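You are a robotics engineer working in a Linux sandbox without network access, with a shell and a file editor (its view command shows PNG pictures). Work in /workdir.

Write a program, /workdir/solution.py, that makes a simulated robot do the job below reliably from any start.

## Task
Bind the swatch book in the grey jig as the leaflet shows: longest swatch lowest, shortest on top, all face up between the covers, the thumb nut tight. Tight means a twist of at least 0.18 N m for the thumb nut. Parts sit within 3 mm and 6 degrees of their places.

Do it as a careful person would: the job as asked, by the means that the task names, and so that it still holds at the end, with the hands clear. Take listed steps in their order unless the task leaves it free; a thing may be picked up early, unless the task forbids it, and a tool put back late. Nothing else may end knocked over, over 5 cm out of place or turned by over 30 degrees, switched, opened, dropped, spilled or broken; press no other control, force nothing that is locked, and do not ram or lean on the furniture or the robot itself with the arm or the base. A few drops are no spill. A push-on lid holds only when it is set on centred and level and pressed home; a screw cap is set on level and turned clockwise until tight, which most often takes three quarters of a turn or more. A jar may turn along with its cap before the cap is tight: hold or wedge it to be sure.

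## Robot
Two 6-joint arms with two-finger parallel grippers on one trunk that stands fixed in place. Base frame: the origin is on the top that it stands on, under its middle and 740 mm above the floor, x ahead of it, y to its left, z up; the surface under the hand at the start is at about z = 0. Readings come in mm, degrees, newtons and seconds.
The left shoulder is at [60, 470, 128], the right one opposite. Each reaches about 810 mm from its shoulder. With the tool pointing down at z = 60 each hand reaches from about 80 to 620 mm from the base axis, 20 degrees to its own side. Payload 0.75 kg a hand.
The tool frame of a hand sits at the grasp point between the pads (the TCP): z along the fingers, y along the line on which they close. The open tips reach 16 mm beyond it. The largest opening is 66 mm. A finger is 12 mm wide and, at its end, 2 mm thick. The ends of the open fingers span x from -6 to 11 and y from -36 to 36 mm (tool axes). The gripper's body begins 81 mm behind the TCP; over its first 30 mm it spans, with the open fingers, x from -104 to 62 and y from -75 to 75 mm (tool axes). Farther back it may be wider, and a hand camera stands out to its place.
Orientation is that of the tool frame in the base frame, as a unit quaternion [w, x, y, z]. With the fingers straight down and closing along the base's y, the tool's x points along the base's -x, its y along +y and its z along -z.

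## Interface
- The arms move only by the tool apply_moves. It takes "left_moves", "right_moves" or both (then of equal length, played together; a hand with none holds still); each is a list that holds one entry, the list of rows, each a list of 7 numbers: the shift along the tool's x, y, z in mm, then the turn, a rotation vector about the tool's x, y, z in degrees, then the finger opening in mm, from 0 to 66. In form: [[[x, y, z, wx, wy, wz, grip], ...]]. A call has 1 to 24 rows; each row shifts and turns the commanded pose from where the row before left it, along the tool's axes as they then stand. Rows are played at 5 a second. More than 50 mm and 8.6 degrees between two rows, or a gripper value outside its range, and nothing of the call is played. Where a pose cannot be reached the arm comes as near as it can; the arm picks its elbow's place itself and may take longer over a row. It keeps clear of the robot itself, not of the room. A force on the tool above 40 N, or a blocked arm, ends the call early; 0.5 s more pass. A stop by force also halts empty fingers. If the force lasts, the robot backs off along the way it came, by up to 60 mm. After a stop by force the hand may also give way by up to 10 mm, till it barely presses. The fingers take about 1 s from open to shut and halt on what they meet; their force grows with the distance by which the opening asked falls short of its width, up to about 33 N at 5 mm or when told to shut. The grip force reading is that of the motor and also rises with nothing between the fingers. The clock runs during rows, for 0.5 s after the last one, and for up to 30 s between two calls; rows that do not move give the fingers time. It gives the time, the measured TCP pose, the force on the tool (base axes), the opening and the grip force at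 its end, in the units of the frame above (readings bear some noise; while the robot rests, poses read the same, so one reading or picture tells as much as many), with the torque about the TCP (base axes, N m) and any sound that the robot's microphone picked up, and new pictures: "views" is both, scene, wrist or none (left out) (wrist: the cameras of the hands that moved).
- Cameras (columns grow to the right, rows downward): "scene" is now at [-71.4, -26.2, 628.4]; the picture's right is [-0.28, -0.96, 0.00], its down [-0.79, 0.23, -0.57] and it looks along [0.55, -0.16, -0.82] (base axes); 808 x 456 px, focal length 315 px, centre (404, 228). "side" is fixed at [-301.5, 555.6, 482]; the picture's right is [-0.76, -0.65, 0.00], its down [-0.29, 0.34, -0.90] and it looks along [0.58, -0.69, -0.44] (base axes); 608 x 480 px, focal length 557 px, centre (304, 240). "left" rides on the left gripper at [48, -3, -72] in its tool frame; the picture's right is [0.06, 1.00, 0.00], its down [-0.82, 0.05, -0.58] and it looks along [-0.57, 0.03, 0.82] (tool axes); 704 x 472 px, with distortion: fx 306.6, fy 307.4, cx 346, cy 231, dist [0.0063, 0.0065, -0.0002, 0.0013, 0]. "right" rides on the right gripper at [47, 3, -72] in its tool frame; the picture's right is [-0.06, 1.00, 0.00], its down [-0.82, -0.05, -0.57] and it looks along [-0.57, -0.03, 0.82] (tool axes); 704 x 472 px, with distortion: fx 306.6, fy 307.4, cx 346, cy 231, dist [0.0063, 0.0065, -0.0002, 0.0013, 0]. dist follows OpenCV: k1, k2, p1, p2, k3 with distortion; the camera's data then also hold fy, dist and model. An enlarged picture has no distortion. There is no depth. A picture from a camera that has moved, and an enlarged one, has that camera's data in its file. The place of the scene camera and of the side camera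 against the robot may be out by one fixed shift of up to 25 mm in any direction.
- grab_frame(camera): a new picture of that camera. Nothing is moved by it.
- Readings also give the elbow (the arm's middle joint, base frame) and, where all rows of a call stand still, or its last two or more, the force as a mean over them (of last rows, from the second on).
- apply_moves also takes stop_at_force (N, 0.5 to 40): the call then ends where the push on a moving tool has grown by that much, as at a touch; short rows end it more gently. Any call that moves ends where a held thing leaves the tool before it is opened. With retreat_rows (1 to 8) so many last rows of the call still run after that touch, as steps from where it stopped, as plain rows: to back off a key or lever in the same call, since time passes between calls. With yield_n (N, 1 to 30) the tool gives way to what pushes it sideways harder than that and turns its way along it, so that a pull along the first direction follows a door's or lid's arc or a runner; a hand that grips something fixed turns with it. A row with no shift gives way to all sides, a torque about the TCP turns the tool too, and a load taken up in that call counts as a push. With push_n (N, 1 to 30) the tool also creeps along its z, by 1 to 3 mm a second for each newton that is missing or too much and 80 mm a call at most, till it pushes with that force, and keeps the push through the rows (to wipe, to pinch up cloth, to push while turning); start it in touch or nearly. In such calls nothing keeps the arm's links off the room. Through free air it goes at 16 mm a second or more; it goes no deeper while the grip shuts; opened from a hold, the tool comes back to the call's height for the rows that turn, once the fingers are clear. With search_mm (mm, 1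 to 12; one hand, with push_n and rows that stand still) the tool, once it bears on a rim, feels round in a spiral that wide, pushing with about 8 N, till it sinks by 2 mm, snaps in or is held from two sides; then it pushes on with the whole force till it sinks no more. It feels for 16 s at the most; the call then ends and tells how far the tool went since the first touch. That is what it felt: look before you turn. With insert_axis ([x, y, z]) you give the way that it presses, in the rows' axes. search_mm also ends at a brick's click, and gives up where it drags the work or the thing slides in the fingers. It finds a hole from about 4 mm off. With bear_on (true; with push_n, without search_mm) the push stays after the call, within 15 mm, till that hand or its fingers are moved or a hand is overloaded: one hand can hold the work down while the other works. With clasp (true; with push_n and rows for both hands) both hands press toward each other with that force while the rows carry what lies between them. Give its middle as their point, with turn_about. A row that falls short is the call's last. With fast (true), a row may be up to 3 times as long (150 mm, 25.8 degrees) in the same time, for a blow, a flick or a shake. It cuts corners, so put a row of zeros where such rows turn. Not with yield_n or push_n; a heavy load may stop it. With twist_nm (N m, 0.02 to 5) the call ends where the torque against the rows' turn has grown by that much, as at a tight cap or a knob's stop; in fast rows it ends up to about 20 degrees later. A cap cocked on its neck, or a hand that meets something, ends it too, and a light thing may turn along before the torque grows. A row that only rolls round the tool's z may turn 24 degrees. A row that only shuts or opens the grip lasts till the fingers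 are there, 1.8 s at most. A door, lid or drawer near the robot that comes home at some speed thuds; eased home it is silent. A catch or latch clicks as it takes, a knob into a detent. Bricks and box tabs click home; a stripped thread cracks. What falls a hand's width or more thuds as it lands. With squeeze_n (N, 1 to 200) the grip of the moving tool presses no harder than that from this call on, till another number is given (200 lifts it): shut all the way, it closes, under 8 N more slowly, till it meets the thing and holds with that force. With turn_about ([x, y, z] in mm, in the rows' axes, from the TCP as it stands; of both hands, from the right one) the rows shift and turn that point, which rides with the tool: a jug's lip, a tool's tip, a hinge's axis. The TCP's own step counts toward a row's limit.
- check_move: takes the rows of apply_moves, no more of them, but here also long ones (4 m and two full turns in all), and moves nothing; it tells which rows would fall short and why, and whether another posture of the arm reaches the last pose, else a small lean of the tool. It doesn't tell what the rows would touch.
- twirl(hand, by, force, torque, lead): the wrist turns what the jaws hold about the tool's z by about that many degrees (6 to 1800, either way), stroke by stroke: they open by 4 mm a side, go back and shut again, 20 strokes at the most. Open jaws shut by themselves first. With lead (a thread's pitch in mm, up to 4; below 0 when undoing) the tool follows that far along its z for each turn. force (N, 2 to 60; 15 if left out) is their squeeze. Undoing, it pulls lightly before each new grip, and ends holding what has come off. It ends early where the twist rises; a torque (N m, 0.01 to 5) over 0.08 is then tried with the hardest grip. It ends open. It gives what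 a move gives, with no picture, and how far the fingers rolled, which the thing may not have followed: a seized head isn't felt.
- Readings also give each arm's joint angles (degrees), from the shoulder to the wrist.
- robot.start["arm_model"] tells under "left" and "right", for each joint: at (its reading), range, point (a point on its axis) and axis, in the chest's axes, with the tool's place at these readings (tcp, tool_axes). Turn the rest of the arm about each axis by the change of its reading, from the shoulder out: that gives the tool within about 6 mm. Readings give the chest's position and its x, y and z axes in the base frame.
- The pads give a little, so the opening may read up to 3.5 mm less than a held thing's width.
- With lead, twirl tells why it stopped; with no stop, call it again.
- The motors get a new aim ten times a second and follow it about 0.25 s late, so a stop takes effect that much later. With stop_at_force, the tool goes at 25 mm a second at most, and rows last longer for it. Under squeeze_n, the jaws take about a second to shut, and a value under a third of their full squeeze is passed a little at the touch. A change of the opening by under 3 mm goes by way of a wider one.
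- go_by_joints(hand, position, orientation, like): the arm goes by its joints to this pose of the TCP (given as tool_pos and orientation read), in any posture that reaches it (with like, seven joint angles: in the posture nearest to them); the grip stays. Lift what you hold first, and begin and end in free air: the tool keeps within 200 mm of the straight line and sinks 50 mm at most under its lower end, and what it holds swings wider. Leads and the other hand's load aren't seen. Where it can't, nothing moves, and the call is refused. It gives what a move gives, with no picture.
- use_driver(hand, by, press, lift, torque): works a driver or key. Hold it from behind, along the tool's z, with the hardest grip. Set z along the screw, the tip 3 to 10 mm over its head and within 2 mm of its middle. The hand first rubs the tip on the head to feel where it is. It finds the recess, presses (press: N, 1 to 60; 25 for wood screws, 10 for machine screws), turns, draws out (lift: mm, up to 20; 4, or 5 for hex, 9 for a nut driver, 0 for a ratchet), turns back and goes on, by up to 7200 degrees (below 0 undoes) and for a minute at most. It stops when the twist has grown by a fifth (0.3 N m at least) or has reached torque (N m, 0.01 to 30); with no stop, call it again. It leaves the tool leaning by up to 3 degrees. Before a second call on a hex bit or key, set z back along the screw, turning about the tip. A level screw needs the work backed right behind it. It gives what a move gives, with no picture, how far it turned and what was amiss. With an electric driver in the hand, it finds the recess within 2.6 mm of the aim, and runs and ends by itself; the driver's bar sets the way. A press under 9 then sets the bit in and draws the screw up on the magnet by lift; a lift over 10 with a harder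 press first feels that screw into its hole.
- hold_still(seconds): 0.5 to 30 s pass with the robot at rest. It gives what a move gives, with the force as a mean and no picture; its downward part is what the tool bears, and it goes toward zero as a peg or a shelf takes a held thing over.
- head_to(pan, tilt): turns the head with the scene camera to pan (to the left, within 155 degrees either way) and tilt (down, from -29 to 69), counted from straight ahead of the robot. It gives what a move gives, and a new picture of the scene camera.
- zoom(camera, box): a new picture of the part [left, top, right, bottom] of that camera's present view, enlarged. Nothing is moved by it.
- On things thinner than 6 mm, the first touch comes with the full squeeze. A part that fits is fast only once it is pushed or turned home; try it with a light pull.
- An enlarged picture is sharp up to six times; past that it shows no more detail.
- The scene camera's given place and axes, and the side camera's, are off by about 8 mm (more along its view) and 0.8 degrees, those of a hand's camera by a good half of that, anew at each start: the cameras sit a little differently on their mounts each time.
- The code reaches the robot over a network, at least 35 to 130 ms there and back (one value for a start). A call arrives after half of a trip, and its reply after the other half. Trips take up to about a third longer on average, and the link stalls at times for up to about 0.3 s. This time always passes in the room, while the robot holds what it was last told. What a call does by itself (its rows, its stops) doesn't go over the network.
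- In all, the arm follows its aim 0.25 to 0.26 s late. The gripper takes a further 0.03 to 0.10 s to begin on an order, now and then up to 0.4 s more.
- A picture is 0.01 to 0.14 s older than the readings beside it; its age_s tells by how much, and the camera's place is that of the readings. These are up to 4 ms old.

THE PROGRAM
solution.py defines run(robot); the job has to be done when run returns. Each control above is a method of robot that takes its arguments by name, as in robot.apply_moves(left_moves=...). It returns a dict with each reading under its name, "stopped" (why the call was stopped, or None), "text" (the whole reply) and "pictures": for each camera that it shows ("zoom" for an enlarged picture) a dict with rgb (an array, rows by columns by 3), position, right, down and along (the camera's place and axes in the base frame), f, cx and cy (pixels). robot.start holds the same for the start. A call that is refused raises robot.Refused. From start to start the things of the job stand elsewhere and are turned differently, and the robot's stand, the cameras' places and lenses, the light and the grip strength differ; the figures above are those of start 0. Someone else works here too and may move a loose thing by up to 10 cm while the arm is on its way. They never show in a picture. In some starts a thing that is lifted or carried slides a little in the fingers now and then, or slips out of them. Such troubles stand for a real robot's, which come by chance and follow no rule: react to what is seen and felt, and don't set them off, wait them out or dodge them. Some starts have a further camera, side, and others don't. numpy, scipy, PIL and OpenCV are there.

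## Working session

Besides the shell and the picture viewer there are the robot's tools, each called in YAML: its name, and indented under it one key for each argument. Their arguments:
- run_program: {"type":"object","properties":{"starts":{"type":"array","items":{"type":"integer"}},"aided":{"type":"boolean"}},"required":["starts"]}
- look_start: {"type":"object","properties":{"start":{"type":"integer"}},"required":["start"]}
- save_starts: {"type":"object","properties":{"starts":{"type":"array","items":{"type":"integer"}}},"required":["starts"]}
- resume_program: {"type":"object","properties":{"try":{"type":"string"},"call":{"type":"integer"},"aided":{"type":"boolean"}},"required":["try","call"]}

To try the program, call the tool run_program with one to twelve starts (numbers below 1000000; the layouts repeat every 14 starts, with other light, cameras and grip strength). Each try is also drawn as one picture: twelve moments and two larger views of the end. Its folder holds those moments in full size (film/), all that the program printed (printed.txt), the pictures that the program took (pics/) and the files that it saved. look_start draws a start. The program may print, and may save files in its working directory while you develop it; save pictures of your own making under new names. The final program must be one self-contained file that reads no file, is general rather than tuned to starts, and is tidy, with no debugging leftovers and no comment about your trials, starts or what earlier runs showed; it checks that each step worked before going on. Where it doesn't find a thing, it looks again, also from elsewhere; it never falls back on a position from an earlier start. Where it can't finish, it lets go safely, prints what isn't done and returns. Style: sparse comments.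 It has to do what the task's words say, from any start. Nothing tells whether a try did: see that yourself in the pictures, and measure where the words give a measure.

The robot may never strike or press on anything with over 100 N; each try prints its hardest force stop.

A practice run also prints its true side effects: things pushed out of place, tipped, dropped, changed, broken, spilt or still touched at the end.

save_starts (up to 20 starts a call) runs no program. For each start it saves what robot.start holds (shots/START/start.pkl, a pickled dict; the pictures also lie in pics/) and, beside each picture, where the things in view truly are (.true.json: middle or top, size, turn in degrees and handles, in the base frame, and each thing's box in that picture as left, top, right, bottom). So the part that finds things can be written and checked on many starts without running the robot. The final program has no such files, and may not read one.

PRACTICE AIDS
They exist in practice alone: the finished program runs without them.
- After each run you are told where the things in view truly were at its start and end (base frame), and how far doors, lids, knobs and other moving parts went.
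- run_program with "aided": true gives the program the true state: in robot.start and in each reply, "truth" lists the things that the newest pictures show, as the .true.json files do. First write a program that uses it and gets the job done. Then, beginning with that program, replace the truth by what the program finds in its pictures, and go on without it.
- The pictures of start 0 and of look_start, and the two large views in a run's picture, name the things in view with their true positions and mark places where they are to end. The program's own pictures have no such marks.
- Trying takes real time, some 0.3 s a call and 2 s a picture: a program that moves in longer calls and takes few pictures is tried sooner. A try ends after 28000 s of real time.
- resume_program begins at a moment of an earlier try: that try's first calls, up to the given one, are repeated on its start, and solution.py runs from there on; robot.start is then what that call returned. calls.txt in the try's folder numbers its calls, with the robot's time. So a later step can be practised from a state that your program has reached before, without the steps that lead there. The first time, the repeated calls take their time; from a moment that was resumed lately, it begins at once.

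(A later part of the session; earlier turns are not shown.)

```bash
cd /workdir/dev; cat src/c_things.py src/d_arm.py
```

```text
# Cards have their origin on the top face at the hole or post, with x toward that end.
# The jig has its origin on the table under the post's place, the nut at the middle of its top.
HALF_WIDTH, HEAD, EYELET = 27.0, 15.5, 6.45
RAIL_TOP, WALL_TOP, POST_FOOT, POST_TOP, FINGER_TIP = 20.0, 62.9, 25.0, 75.0, 15.7
SIDES, HEAD_END, TAIL_END, RING = range(4)

JIG = [block((-189.3, 39.4), (-54.6, 54.6), (1.3, 10)), block((-10.5, 23.9), (-35.6, 35.6), (10, WALL_TOP))]
TIPS = np.array([[7.9, 0, FINGER_TIP], [-1.6, 0, FINGER_TIP]])
POST = np.vstack([circle(3, POST_FOOT - POST_TOP), circle(3, -1.3), circle(1.8, 0)])


class Card:
    width, close_up = 2 * HALF_WIDTH, False

    def __init__(self, name, length, thickness, eyelet=True):
        self.name, self.length, self.thickness, self.eyelet = name, length, thickness, eyelet
        self.solid = block((HEAD - length, HEAD), (-HALF_WIDTH, HALF_WIDTH), (-thickness, 0))
        self.middle = shift(HEAD - length / 2)
        self.lookout = shift(HEAD - length + 35, 0, 110) @ DOWN
        face = block(np.arange(HEAD - length + 14, HEAD - 6, 1.3), np.arange(-21, 21.1, 1.1), [0])
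        self.face = face[(np.abs(face[:, 1]) > 11) | (face[:, 0] < -12)]

    def shape(self, eye):
        points, tangents, _ = silhouette([self.solid], eye, 3)
        if eye[2] < 165:  # from close by, a visible cut face makes a double edge
            points, tangents = points[points[:, 2] > -0.1], tangents[points[:, 2] > -0.1]
        parts = np.where(np.abs(tangents[:, 0]) > 0.5, SIDES, np.where(points[:, 0] > 0, HEAD_END, TAIL_END))
        if not self.eyelet:
            return points, tangents, parts
        ring = circle(EYELET, 0, 28)
        return (np.vstack([points, ring]), np.vstack([tangents, np.cross(unit(ring), [0, 0, 1])]),
                np.r_[parts, [RING] * len(ring)])

    def find(self, shot, guess, spread):
        """The card's own colours tell its edges from its stripes and from edges behind it."""
        start = search(shot, guess, self.shape, spread, gaps=(5, 4, 3, 2)) if max(spread) > 6 else guess
        shot = shot.keyed(start, self.face)
        start = search(shot, start, self.shape, np.minimum(spread, [6, 4, 8, 4, 5, 3]), gaps=(3, 2, 1.4, 1), count=1200)
        return Fit(shot, guess, self.shape, spread, start)

    def shown_by(self, fit):
        return fit.support(SIDES) > 0.55 and fit.support(HEAD_END, RING) > 0.5

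    def is_whole_in(self, fit):
        """Whether the card's colour runs right to the tail, on one side of the label at least."""
        corners = [block(HEAD - self.length + np.arange(2, 9), side * np.arange(6, 23), [0]) for side in (1, -1)]
        return min(np.median(sample(fit.shot.foreign, fit.shot.pixels(fit.pose, c))) for c in corners) < 0.55

    def grasp(self, pitch=0, below=1.5):
        """The tool's pose on the card: by its long edges, far enough back to clear the jig's walls."""
        heel = shift(-47 if self.eyelet else -65, 0, -self.thickness - below)
        return heel @ twist([0, 0, 0, 0, -pitch, 0]) @ DOWN @ shift(*-TIPS[int(pitch < 0)])


class Nut:
    name, length, width, thickness, close_up = 'thumb nut', 26.0, 26.0, 15.0, True
    solid = np.vstack([circle(13.5, -thickness), circle(13.5, 0)])
    middle, lookout = shift(), shift(-25, 0, 90) @ DOWN

    def rim(self, eye, radius=13, z=-1.5):
        return circle(radius, z, 80), np.cross([0, 0, 1], circle(1, 0, 80)), np.zeros(80, int)

    def shape(self, eye):
        """The flat top, and round it the foot of the chamfer with its 18 flutes."""
        corners = circle(1, 0, 36) * np.tile([13.5, 12.55], 18)[:, None] - [0, 0, 1.5]
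        points, tangents = trace(np.vstack([corners, corners[:1]]), 0.8)
        return tuple(map(np.concatenate, zip(self.rim(eye, 11.5, 0), (points, tangents, [1] * len(points)))))

    def find(self, shot, guess, spread):
        start = search(shot, guess, self.rim, [*spread[:3], 0, 0, 0], gaps=(4, 3, 2, 1.4)) if spread[1] > 3 else guess
        spread = [*np.clip(spread[:3], [1, 0.7, 2], [3, 2, 6]), 0, 0, 7]
        start = search(shot, start, self.shape, spread, gaps=(0.8, 0.5, 0.3, 0.2), rate=crispness)
        fit = Fit(shot, start, self.shape, [0.3, 0.3, 1, 0, 0, 2])
        fit.pose = frame(guess[:3, :3], fit.pose[:3, 3])
        return fit

    def shown_by(self, fit):
        return fit.support(1) > 0.45

    def grasp(self, pitch=0, below=0):
        """The tool's pose on the nut: on its axis, the tips high enough to pass over the jig's walls."""
        return shift(0.8, 0, 5.5 - self.thickness + FINGER_TIP) @ DOWN


BACK, FRONT, NUT = Card('back cover', 186, 5, eyelet=False), Card('front cover', 78, 5), Nut()
CARDS = [BACK, *(Card('%d mm swatch' % length, length, 4) for length in range(176, 91, -12)), FRONT]
TOPS = RAIL_TOP + np.cumsum([card.thickness + 0.17 for card in CARDS])


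def over(jig, pose):
    x, y, _ = (inv(jig) @ pose)[:3, 3]
    return -190 < x < 50 and abs(y) < 45


def book_shape(eye):
    """The stairs that the tails of the cards make in the jig."""
    pieces = []
    for card, top, covered in zip(CARDS, TOPS, [card.length for card in CARDS[1:]] + [44]):
        points, tangents, _ = silhouette([card.solid + [0, 0, top]], eye, 1.5)
        side = np.abs(tangents[:, 0]) > 0.5
        keep = (points[:, 0] < HEAD - covered - 1) & (side | (np.arange(len(points)) % 4 == 0))
        pieces.append((points[keep], tangents[keep], np.where(side, SIDES, TAIL_END)[keep]))
    return tuple(np.concatenate(column) for column in zip(*pieces))


def jig_shape(eye):
    return silhouette(JIG, eye, 3.5)


def tip_shape(eye):
    points, tangents, parts = silhouette([POST], eye, 0.5)
    return tuple(column[points[:, 2] > -10] for column in (points, tangents, parts))


def finger_corners(opening, side):
    """From the back edge of a finger round its tip to its front edge, in the tool's frame."""
    corners = np.array([[14.1, 15.7, -14], [7.9, 3.5, 15.7], [7.9, 0.1, 15.7], [-1.6, 0.1, 15.7], [-18.1, 4.7, -30]])
    return (corners + [0, opening / 2, 0]) * [1, side, 1]


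def finger_shape(opening):
    traced = [trace(finger_corners(opening, side)[::-side], 1.2) for side in (1, -1)]
    points, tangents = (np.vstack(column) for column in zip(*traced))
    return lambda eye: (points, tangents, (points[:, 1] > 0).astype(int))


def hide_fingers(shot, tool, opening):
    for side in (1, -1):
        corners = finger_corners(opening, side)
        beyond = [[22, side * (opening / 2 + 34), -48], [-31, side * (opening / 2 + 7), -66], [0, side * 110, -66]]
        shot.hide(tool, np.vstack([corners, beyond]), int(shot.f[0] / 90))


class Arm:
    """Brings the read tool pose onto a target by feeding each joint's lag forward."""

    JOINTS = [0, 1, 3, 4, 5, 6]

    def __init__(self, robot, name):
        self.robot, self.name = robot, name
        self.side = 1 if name == 'left' else -1
        model, chest = robot.start['arm_model'][name], np.array(robot.start['chest position'])
        self.zero, self.limits, points, axes = (np.array(model[k], float)[self.JOINTS]
                                                for k in ('at', 'range', 'point', 'axis'))
        self.points, self.axes = points + chest, unit(axes)
        self.home = frame(square(np.array(model['tool_axes']).T), model['tcp'] + chest)
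        self.lean = np.eye(3)
        self.take(robot.start)
        self.grip = 66
        self.aim = self.q.copy()
        self.sag, self.drag = np.zeros(6), np.zeros(6)

    def take(self, reply):
        w, x, y, z = reply[self.name + '_orientation']
        self.read = frame(Rotation.from_quat([x, y, z, w]).as_matrix(), reply[self.name + '_tool_pos'])
        self.q = self.solve(self.read, np.array(reply[self.name + '_joint angles'])[self.JOINTS])
        self.width = reply[self.name + '_width']
        self.reply = reply

    @property
    def pose(self):
        """The read pose, with the tilt of the hand as its camera last showed it."""
        return frame(self.lean @ self.read[:3, :3], self.read[:3, 3])

    def chain(self, q):
        T, axes, points = np.eye(4), [], []
        for axis, point, R in zip(self.axes, self.points, turn(self.axes * (q - self.zero)[:, None])):
            axes.append(T[:3, :3] @ axis)
            points.append(act(T, point))
            T = T @ frame(R, point - R @ point)
        T = T @ self.home
        return T, np.c_[np.radians(np.cross(axes, T[:3, 3] - np.array(points))), axes].T

    def solve(self, target, q):
        for _ in range(40):
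            T, J = self.chain(q)
            error = np.r_[target[:3, 3] - T[:3, 3], untwist(target @ inv(T))[3:]]
            if np.abs(error).max() < 1e-3:
                break
            step = np.linalg.solve(J.T @ J + 1e-3 * np.eye(6), J.T @ error)
            q = q + step * min(1, 15 / np.abs(step).max())
            q[2] = max(q[2], self.limits[2, 0])
        return q

    def joints_for(self, target, q=None, margin=2):
        """Joint angles for a target, or None if it is out of reach."""
        target = frame(self.lean.T @ target[:3, :3], target[:3, 3])
        q = self.solve(target, self.q if q is None else q)
        near = np.abs(untwist(inv(target) @ self.chain(q)[0])).max() < 0.1
        return q if near and np.all(q > self.limits[:, 0] + margin) and np.all(q < self.limits[:, 1] - margin) else None

    def posture(self, target):
        """Joint angles for a target from any side, with the elbow up."""
        away = target[:2, 3] - self.points[0, :2]
        bearing = -self.side * np.degrees(np.arctan2(away[1], away[0]))
        roll = (bearing + self.side * yaw_of(target @ DOWN) + 180) % 360 - 180
        return self.joints_for(target, np.array([bearing, 20, 60, 0, 100, roll]), margin=5)

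    def ease(self, *targets):
        """How far the elbow stays bent at the worst of the targets; 0 if one is out of reach."""
        return min(0 if q is None else q[2] for q in map(self.posture, targets))

    def within_reach(self, target):
        """The target, drawn toward the shoulder and turned toward the arm's own way as far as need be."""
        for _ in range(15):
            if self.ease(target) > 20:
                break
            target = shift(*15 * unit(self.points[0, :2] - target[:2, 3])) @ target
            target = target @ shift(yaw=2 * np.sign(yaw_of(target @ DOWN)))
        return target

    def play(self, rows, **options):
        for first in range(0, len(rows), 24):
            part = [[float(v) for v in row] for row in rows[first:first + 24]]
            self.take(self.robot.apply_moves(**{self.name + '_moves': [part]}, **options))
            if self.reply['stopped']:
                self.resume()
                return False
        return True

    def resume(self):
        """Takes the aim up again after the robot has set it itself."""
        self.aim, self.drag = self.q + self.sag, np.zeros(6)

    def rows_to(self, aim):
        aim = np.clip(aim, self.limits[:, 0] + 0.5, self.limits[:, 1] - 0.5)
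        row = untwist(inv(self.chain(self.aim)[0]) @ self.chain(aim)[0])
        pieces = int(max(norm(row[:3]) / 49, norm(row[3:]) / 8.4)) + 1
        marks = [twist(row * i / pieces) for i in range(pieces + 1)]
        self.aim = aim
        return [[*untwist(inv(a) @ b), self.grip] for a, b in zip(marks, marks[1:])]

    def friction(self, target):
        """How far each joint trails its aim while it moves; the shoulder's share grows with the reach."""
        reach = norm(target[:2, 3] - self.points[0, :2])
        return np.array([0.24, np.interp(reach, [270, 540], [0.38, 0.78]), 0.38, 0.16, 0.09, 0.18])

    def move(self, *targets, step=35, learn=True):
        """One pass along straight lines through the targets. False if it was stopped."""
        q, here, way = self.q, self.pose, []
        for target in targets:
            delta = untwist(inv(here) @ target)
            count = int(1.5 * max(norm(delta[:3]) / step, norm(delta[3:]) / 7)) + 1 + (norm(delta[:3]) > 4)
            drag = np.zeros(6)
            for share in np.sin(np.linspace(0, np.pi / 2, count + 1)[1:]):
                wanted = self.joints_for(here @ twist(delta * share), q, margin=-1)
                if wanted is None:
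                    raise Trouble('the %s hand cannot reach there' % self.name)
                moving = np.abs(wanted - q) > 0.035
                drag = np.where(moving, np.sign(wanted - q) * self.friction(target), drag)
                q = np.where(moving, wanted, q)
                way.append(q + self.sag + drag)
            here = target
        self.drag = drag
        if not self.play([row for aim in way for row in self.rows_to(aim)] + self.pause()):
            return False
        if learn:
            self.sag += (0.8 if norm(delta[:3]) > 30 else 0.5) * np.where(drag != 0, q - self.q, 0)
        return True

    def miss(self, target):
        """How far the tool is off a target. Its height counts half, being the hardest to hold."""
        return max(norm((self.pose - target)[:3, 3] * [1, 1, 0.5]), 2 * norm(untwist(inv(target) @ self.pose)[3:]))

    def goto(self, *targets, within=2.5, step=35):
        """Moves through free air and settles on the last target."""
        for _ in range(5):
            if not self.move(*targets, step=step):
                raise Trouble('the %s hand met something: %s' % (self.name, self.reply['stopped']))
            targets = targets[-1:]
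            if self.miss(targets[0]) < within:
                break

    def sink(self, target, point=(0, 0, 0), within=0.8, press=10):
        """Comes down on a target in short steps. The heavy joints never turn back, as their friction would throw the
        hand off; the wrist keeps a point of the tool over its mark. False if something holds the hand up."""
        mark, owed, spare = act(target, point), 0, 3
        for _ in range(25):
            here = act(self.pose, point)
            (*aside, rise), yaw = mark - here, yaw_of(target @ inv(self.pose))
            spare -= rise > -1
            if rise > -1 and (max(norm(aside), 1.5 * abs(yaw)) < within or spare < 0):
                return True
            down = np.clip(-0.5 * rise, np.clip(-rise - 0.5, 0, 3), 9)
            J = self.chain(self.q)[1]
            swing = np.cross(np.radians(J[3:, 3:].T), here - self.read[:3, 3]).T + J[:3, 3:]
            change = np.linalg.solve(J, [0, 0, -down, 0, 0, 0])
            change[3:] += 0.7 * np.linalg.solve(np.vstack([swing[:2], J[5, 3:]]), [*aside, yaw])
            least = np.repeat([0.03 * down + 0.02, 0.03], 3)
            turning = (np.abs(change) > least) & (change * self.drag <= 0)
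            lag = self.aim - self.q - self.sag - self.drag
            lag[3:] = np.clip(lag[3:], -0.5, 0.5)
            self.drag = np.where(turning, 0.6 * np.sign(change) * self.friction(target), self.drag)
            if not self.play(self.rows_to(self.q + self.sag + self.drag + lag + change) + self.pause()):
                return False
            owed = max(owed + down - here[2] + act(self.pose, point)[2], 0)
            if owed > press:
                break
        self.play(self.rows_to(self.q + self.sag + self.drag) + self.pause())
        return False

    def pause(self, rows=1):
        return [[0] * 6 + [self.grip]] * rows

    def roll(self, angle, step=24, **options):
        """Turns the last joint alone, clockwise as seen from above. False if it was stopped."""
        count = int(abs(angle) / step) + 1
        self.aim[5] -= self.side * angle
        return self.play([[0, 0, 0, 0, 0, angle / count, self.grip]] * count, **options)

    def roll_left(self, way):
        """How far the last joint can still turn clockwise (1) or anticlockwise (-1)."""
        return 155 + way * self.side * self.q[5]

    def travel(self, target, within=6):
        """Rises, crosses the table and comes down on the target, rolling the wrist the way it has room for."""
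        goal = self.posture(target)
        if goal is None:
            raise Trouble('the %s hand cannot reach there' % self.name)
        height = max(self.read[2, 3], target[2, 3])
        count = int(np.abs(goal - self.q)[[0, 5]].max() / 60) + 2
        way = []
        for q in np.linspace(self.q, goal, count):
            T = self.chain(q)[0]
            way.append(frame(self.lean @ T[:3, :3], [*T[:2, 3], height]))
        way = [T for T in way if min(norm(T[:3, 3] - end[:3, 3]) for end in (self.read, target)) > 15 and self.ease(T)]
        self.goto(*way, target, within=within)

    def set_grip(self, opening, **options):
        self.grip = opening
        self.play(self.pause(2), **options)
```

```bash
cd /workdir/dev; cat src/e_survey.py src/f_hand.py
```

```text
class Plan(Shot):
    """Scene pictures joined into one view straight down, a pixel to the millimetre at the given height."""

    NEAR, FAR, WIDE = 40, 660, 660

    def __init__(self, shots, level=RAIL_TOP):
        self.level, eye = level, shots[0].pose[:3, 3]
        x, y = np.mgrid[self.FAR:self.NEAR:-1, self.WIDE:-self.WIDE:-1]
        ground = np.stack([x, y, np.full(x.shape, level)], -1)
        total, weights = np.zeros(ground.shape), np.full(x.shape + (1,), 1e-6)
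        for shot in shots:
            uv = shot.pixels(np.eye(4), ground)
            weight = sample(cv2.distanceTransform(shot.clear, cv2.DIST_L2, 3), uv)[..., None] ** 2
            total, weights = total + weight * sample(shot.rgb, uv), weights + weight
        super().__init__({'rgb': total / weights, 'position': eye, 'f': eye[2] - level,
                          'right': [0, -1, 0], 'down': [-1, 0, 0], 'along': [0, 0, -1],
                          'cx': self.WIDE - eye[1] + 0.5, 'cy': self.FAR - eye[0] + 0.5})
        self.clear &= weights[..., 0] > 1
        self.table = np.median(self.rgb[self.clear > 0], axis=0)
        self.tint = cv2.GaussianBlur(self.rgb / self.table, (0, 0), 1)

    def place(self, uv, z, yaw=0):
        eye = self.pose[:3, 3]
        ray = np.array([self.FAR - uv[1], self.WIDE - uv[0], self.level]) - eye
        return shift(*(eye + ray * (eye[2] - z) / self.f[0]), yaw)

    def peaks(self, response, least, count):
        response = (response * self.clear).astype(np.float32)
        v, u = np.nonzero((response == cv2.dilate(response, np.ones((21, 21)))) & (response > least))
        return [(u[i], v[i]) for i in np.argsort(-response[v, u])[:count]]

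    def strips(self, mask, least_width, least_area, z):
        """The middle of each large patch of a mask, once for each way along it."""
        disc = cv2.getStructuringElement(cv2.MORPH_ELLIPSE, (least_width, least_width))
        mask = cv2.morphologyEx((mask * self.clear).astype(np.uint8), cv2.MORPH_CLOSE, np.ones((7, 7)))
        mask = cv2.morphologyEx(mask, cv2.MORPH_OPEN, disc)
        for contour in cv2.findContours(mask, cv2.RETR_EXTERNAL, cv2.CHAIN_APPROX_NONE)[0]:
            if least_area < cv2.contourArea(contour) < 4 * least_area:
                middle, (a, b), angle = cv2.minAreaRect(contour)
                yield [self.place(middle, z, flip - angle - 90 * (a > b)) for flip in (0, 180)]

    def find_jig(self):
        dark = (self.tint.max(2) < 0.68) & (self.tint.min(2) > 0.65 * self.tint.max(2))
        fits = [locate(self, middle @ shift(70, 0, -10), jig_shape, [12, 8, 12, 0.7, 0.7, 4])
                for ways in self.strips(dark, 61, 16000, 10) for middle in ways]
        return max((fit for fit in fits if fit.support() > 0.7), key=Fit.support, default=None)

    def find_back_cover(self):
        """Poses of long teal cards, each with its head at the end that shows the brass post best."""
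        def post(fit):
            line = np.outer(range(15, 46, 3), [0, 0, 1])
            return max(brassiness(self.colour(fit.pose @ twist([0, 0, 0, roll, 0, 0]), line) / self.table)
                       for roll in range(-45, 46, 3))

        red, green, blue = np.moveaxis(self.tint, 2, 0)
        teal = (red < 0.62 * np.minimum(green, blue)) & (np.abs(green - blue) < 0.25 * green)
        fits = [max((locate(self, middle @ inv(BACK.middle), BACK.shape, [6, 6, 3, 12, 2, 3]) for middle in ways), key=post)
                for ways in self.strips(teal, 19, 4300, self.level)]
        return [fit.pose for fit in sorted(fits, key=post, reverse=True) if fit.support() > 0.55]

    def card_at(self, spot):
        """Reads the way and length of the card round an eyelet. Returns how sure that is, its pose and its length."""
        xs, yaws, ends = np.arange(HEAD + 3, -190, -1.5), np.arange(0, 360, 2), np.arange(-21, 22, 7)
        ys = np.r_[HALF_WIDTH - 3.5, 3.5 - HALF_WIDTH, HALF_WIDTH + 3.5, -3.5 - HALF_WIDTH, ends]
        origin, grid = self.place(spot, self.level), block(xs, ys, [0])
        own = self.colour(origin, np.vstack([circle(10, 0), circle(12, 0)]))
        uv = self.pixels(origin, grid @ turn(np.outer(yaws, [0, 0, -1])))
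        apart = norm(sample(self.rgb, uv) - own).reshape(len(yaws), len(xs), len(ys))
        other = apart / (apart + 25)
        sides = (other[..., 2:4] - other[..., :2]).sum(2)
        across = other[..., 4:].mean(2)
        step = across[:, 4:] - across[:, :-4]
        merit = (np.cumsum(sides[:, 2:-2] - 0.25, axis=1) + 36 * (step - step[:, :1]))[:, 45:]
        way, end = np.unravel_index(merit.argmax(), merit.shape)
        length = HEAD - xs[end + 47]
        return merit.max() / length ** 0.5, origin @ shift(yaw=yaws[way]), length

    def find_cards(self):
        """Every card with an eyelet, as (length, pose)."""
        def around(image, inner, outer):
            radius = np.hypot(*np.mgrid[-13:14, -13:14])
            kernel = ((radius >= inner) & (radius <= outer)).astype(np.float32)
            return cv2.filter2D(image, -1, kernel / kernel.sum())

        rim = around(self.tint, 9, 12)
        unevenness = np.sqrt(np.abs(around(self.tint ** 2, 9, 12) - rim ** 2).sum(2))
        response = norm(around(self.tint, 0, 6.5) - rim) / (unevenness + 0.15)
        return [(length, pose) for merit, pose, length in map(self.card_at, self.peaks(response, 1.8, 24)) if merit > 4]

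    def find_nuts(self):
        """Places of round brass things, the likeliest first."""
        brass = np.clip(brassiness(self.tint), 0, 0.75).astype(np.float32)
        radius = np.hypot(*np.mgrid[-26:27, -26:27])
        core, rim = radius < 12, (radius > 21) & (radius < 26)
        response = cv2.filter2D(brass, -1, core / core.sum() - rim / rim.sum())
        return [self.place(uv, NUT.thickness / 2) @ shift(z=NUT.thickness / 2) for uv in self.peaks(response, 0.35, 3)]

    def bare_spots(self, part):
        """Places on the table between the arms for a part and the fingers beside it, the barest first."""
        marks = norm(self.tint - cv2.GaussianBlur(self.tint, (0, 0), 6)) + 0.2 * norm(self.tint - 1)
        marks = np.where(self.clear, marks, 1).astype(np.float32)
        area = block(np.arange(-part.length / 2 - 15, part.length / 2 + 16, 4), np.arange(-44, 45, 4), [0])
        spots = [shift(x, y, 0, yaw) for x in range(100, 361, 15) for y in range(-150, 151, 15)
                 for yaw in range(-80, 81, 20)]
        spots.sort(key=lambda spot: (sample(marks, self.pixels(spot, area)) ** 4).mean())
        return [spot @ inv(part.middle) @ shift(z=part.thickness) for spot in spots]


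def brassiness(tint):
    red, green, blue = np.moveaxis(tint, -1, 0)
    return (np.minimum(red, 1.3 * green) - blue) / (np.maximum(red, green) + 0.05)


class Hand(Arm):
    """An arm with its camera. Places are kept as this hand sees them, since each arm reads a little off."""

    def __init__(self, robot, name):
        super().__init__(robot, name)
        self.lens = Shot(robot.start['pictures'][name])
        self.nominal = self.mount = inv(self.read) @ self.lens.pose
        self.offset = np.eye(4)
        self.jig = self.jig_lean = self.pitch = None
        self.part = self.held = None

    def shot(self, fingers=True, box=None):
        if box is None:
            shot = Shot(self.robot.grab_frame(camera=self.name)['pictures'][self.name])
        else:
            shot = Shot(self.robot.zoom(camera=self.name, box=[int(v) for v in box])['pictures']['zoom'])
        self.read = shot.pose @ inv(self.nominal)
        shot.pose = self.pose @ self.mount
        if fingers:
            hide_fingers(shot, self.pose, self.width + 1)
        return shot

    def close_up(self, place, reach):
        """An enlarged picture of all that lies within reach of a place."""
        centre = act(inv(self.pose @ self.mount), place)
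        half = np.clip(reach * self.lens.f[0] / centre[2], 40, 150) * np.array([1.5, 1])
        middle = np.clip(self.lens.project(centre), half, self.lens.rgb.shape[1::-1] - half)
        return self.shot(box=np.r_[middle - half, middle + half])

    def park(self, forward=0):
        spot = shift(300 + forward, 330 * self.side, 260) @ DOWN
        if norm(spot[:3, 3] - self.read[:3, 3]) > 25:
            self.travel(spot, within=20)

    def rise(self, height):
        if self.read[2, 3] < height - 8:
            self.goto(self.within_reach(shift(z=height - self.read[2, 3]) @ self.pose), within=10)

    def calibrate(self):
        """Finds how the camera really sits from the outline of the fingers."""
        for forward in (0, -70, 50, -35):
            self.park(forward)
            shot = self.shot(fingers=False)
            fit = locate(shot, self.pose, finger_shape(self.width), [6, 4, 6, 0.45, 0.45, 0.45],
                         gaps=(3, 2.5, 2, 1.5, 1, 0.7, 0.5))
            if min(fit.support(0), fit.support(1)) > 0.8:
                self.mount = inv(fit.pose) @ shot.pose
                return
        raise Trouble('the %s camera does not show its fingers' % self.name)

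    def level_on(self, seen):
        """Takes a thing that lies level as the measure of the hand's tilt, and returns its place anew."""
        before = self.pose
        self.lean = levelling(seen) @ self.lean
        return self.pose @ inv(before) @ seen

    def fit_jig(self, shot, spread):
        fit = Fit(shot, self.jig, jig_shape, np.minimum(spread, [1.5, 1.5, 1.5, 0.5, 0.5, 0.5]))
        if max(spread) > 4 or min(fit.support(), fit.support(1)) < 0.9:
            fit = max(fit, locate(shot, self.jig, jig_shape, spread), key=lambda fit: fit.support() + fit.support(1))
        return fit

    def update_jig(self, shot):
        fit = self.fit_jig(shot, [4, 4, 4, 0.4, 0.4, 0.4])
        if fit.support() > 0.6:
            self.jig = fit.pose

    def see_jig(self, shot, spread):
        fit = self.fit_jig(shot, spread)
        if fit.support() < 0.6:
            raise Trouble('the %s camera does not show the jig' % self.name)
        self.jig, self.jig_lean = self.level_on(fit.pose), self.lean
        shot.pose = self.pose @ self.mount

    def see(self, part, guess, spread, shot=None, wider=None):
        shot = self.close_up(guess[:3, 3], 25 + 2 * spread[0]) if part.close_up else shot or self.shot()
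        fit = part.find(shot, guess, spread)
        if part.shown_by(fit):
            return fit
        if wider is None:
            raise Trouble('the %s is not where it was' % part.name)
        return self.see(part, guess, wider, shot)

    def holds(self, part):
        return part.width - 5 < self.width < part.width + 3 and self.grip < self.width

    def check_hold(self):
        if not self.holds(self.part):
            raise Trouble('the %s has slipped out' % self.part.name)

    def see_held(self, spread):
        """Measures how the held part sits in the fingers, and returns the picture."""
        self.check_hold()
        shot = self.shot()
        fit = self.see(self.part, self.pose @ self.held, spread, shot, wider=[8, 2, 7, 3, 8, 2])
        self.held = inv(self.pose) @ fit.pose
        return shot

    def seize(self, part, pose, pitch):
        """Comes down on a part by sight and shuts the fingers on it."""
        grasp = part.grasp(pitch, -0.5 if over(self.jig, pose) else np.clip(pose[2, 3] - part.thickness - 5, 0, 1.5))
        self.travel(shift(z=30) @ pose @ grasp, within=3)
        pose = self.see(part, pose, [4, 4, 4, 1.5, 1.5, 1.5], wider=[8, 8, 10, 4, 4, 3]).pose
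        if part is not NUT and tilt_of(pose) < 3:
            pose = self.level_on(pose)
        self.grip = min(part.width + 18, 66)
        self.move(shift(z=7) @ pose @ shift(z=10) @ grasp)
        self.sink(pose @ shift(z=10) @ grasp, within=2)
        pose = self.see(part, pose, [1.5, 1.5, 1.5, 0.7, 0.7, 0.7]).pose
        self.sink(pose @ grasp, (0, 0, FINGER_TIP), press=7)
        self.part, self.held = part, inv(self.pose) @ pose
        self.set_grip(0)
        if not self.holds(part):
            raise Trouble('the fingers missed the %s' % part.name)

    def feel(self):
        """Feels the held part onto what lies under it, then touches down anew to leave the hand without a load."""
        if self.play(self.pause(6), push_n=5, search_mm=4) and self.play([[0, 0, 3, 0, 0, 0, 0]] * 2, stop_at_force=1):
            self.resume()

    def let_go(self):
        if self.grip < 66:
            self.set_grip(66)
        self.part = self.held = None
```

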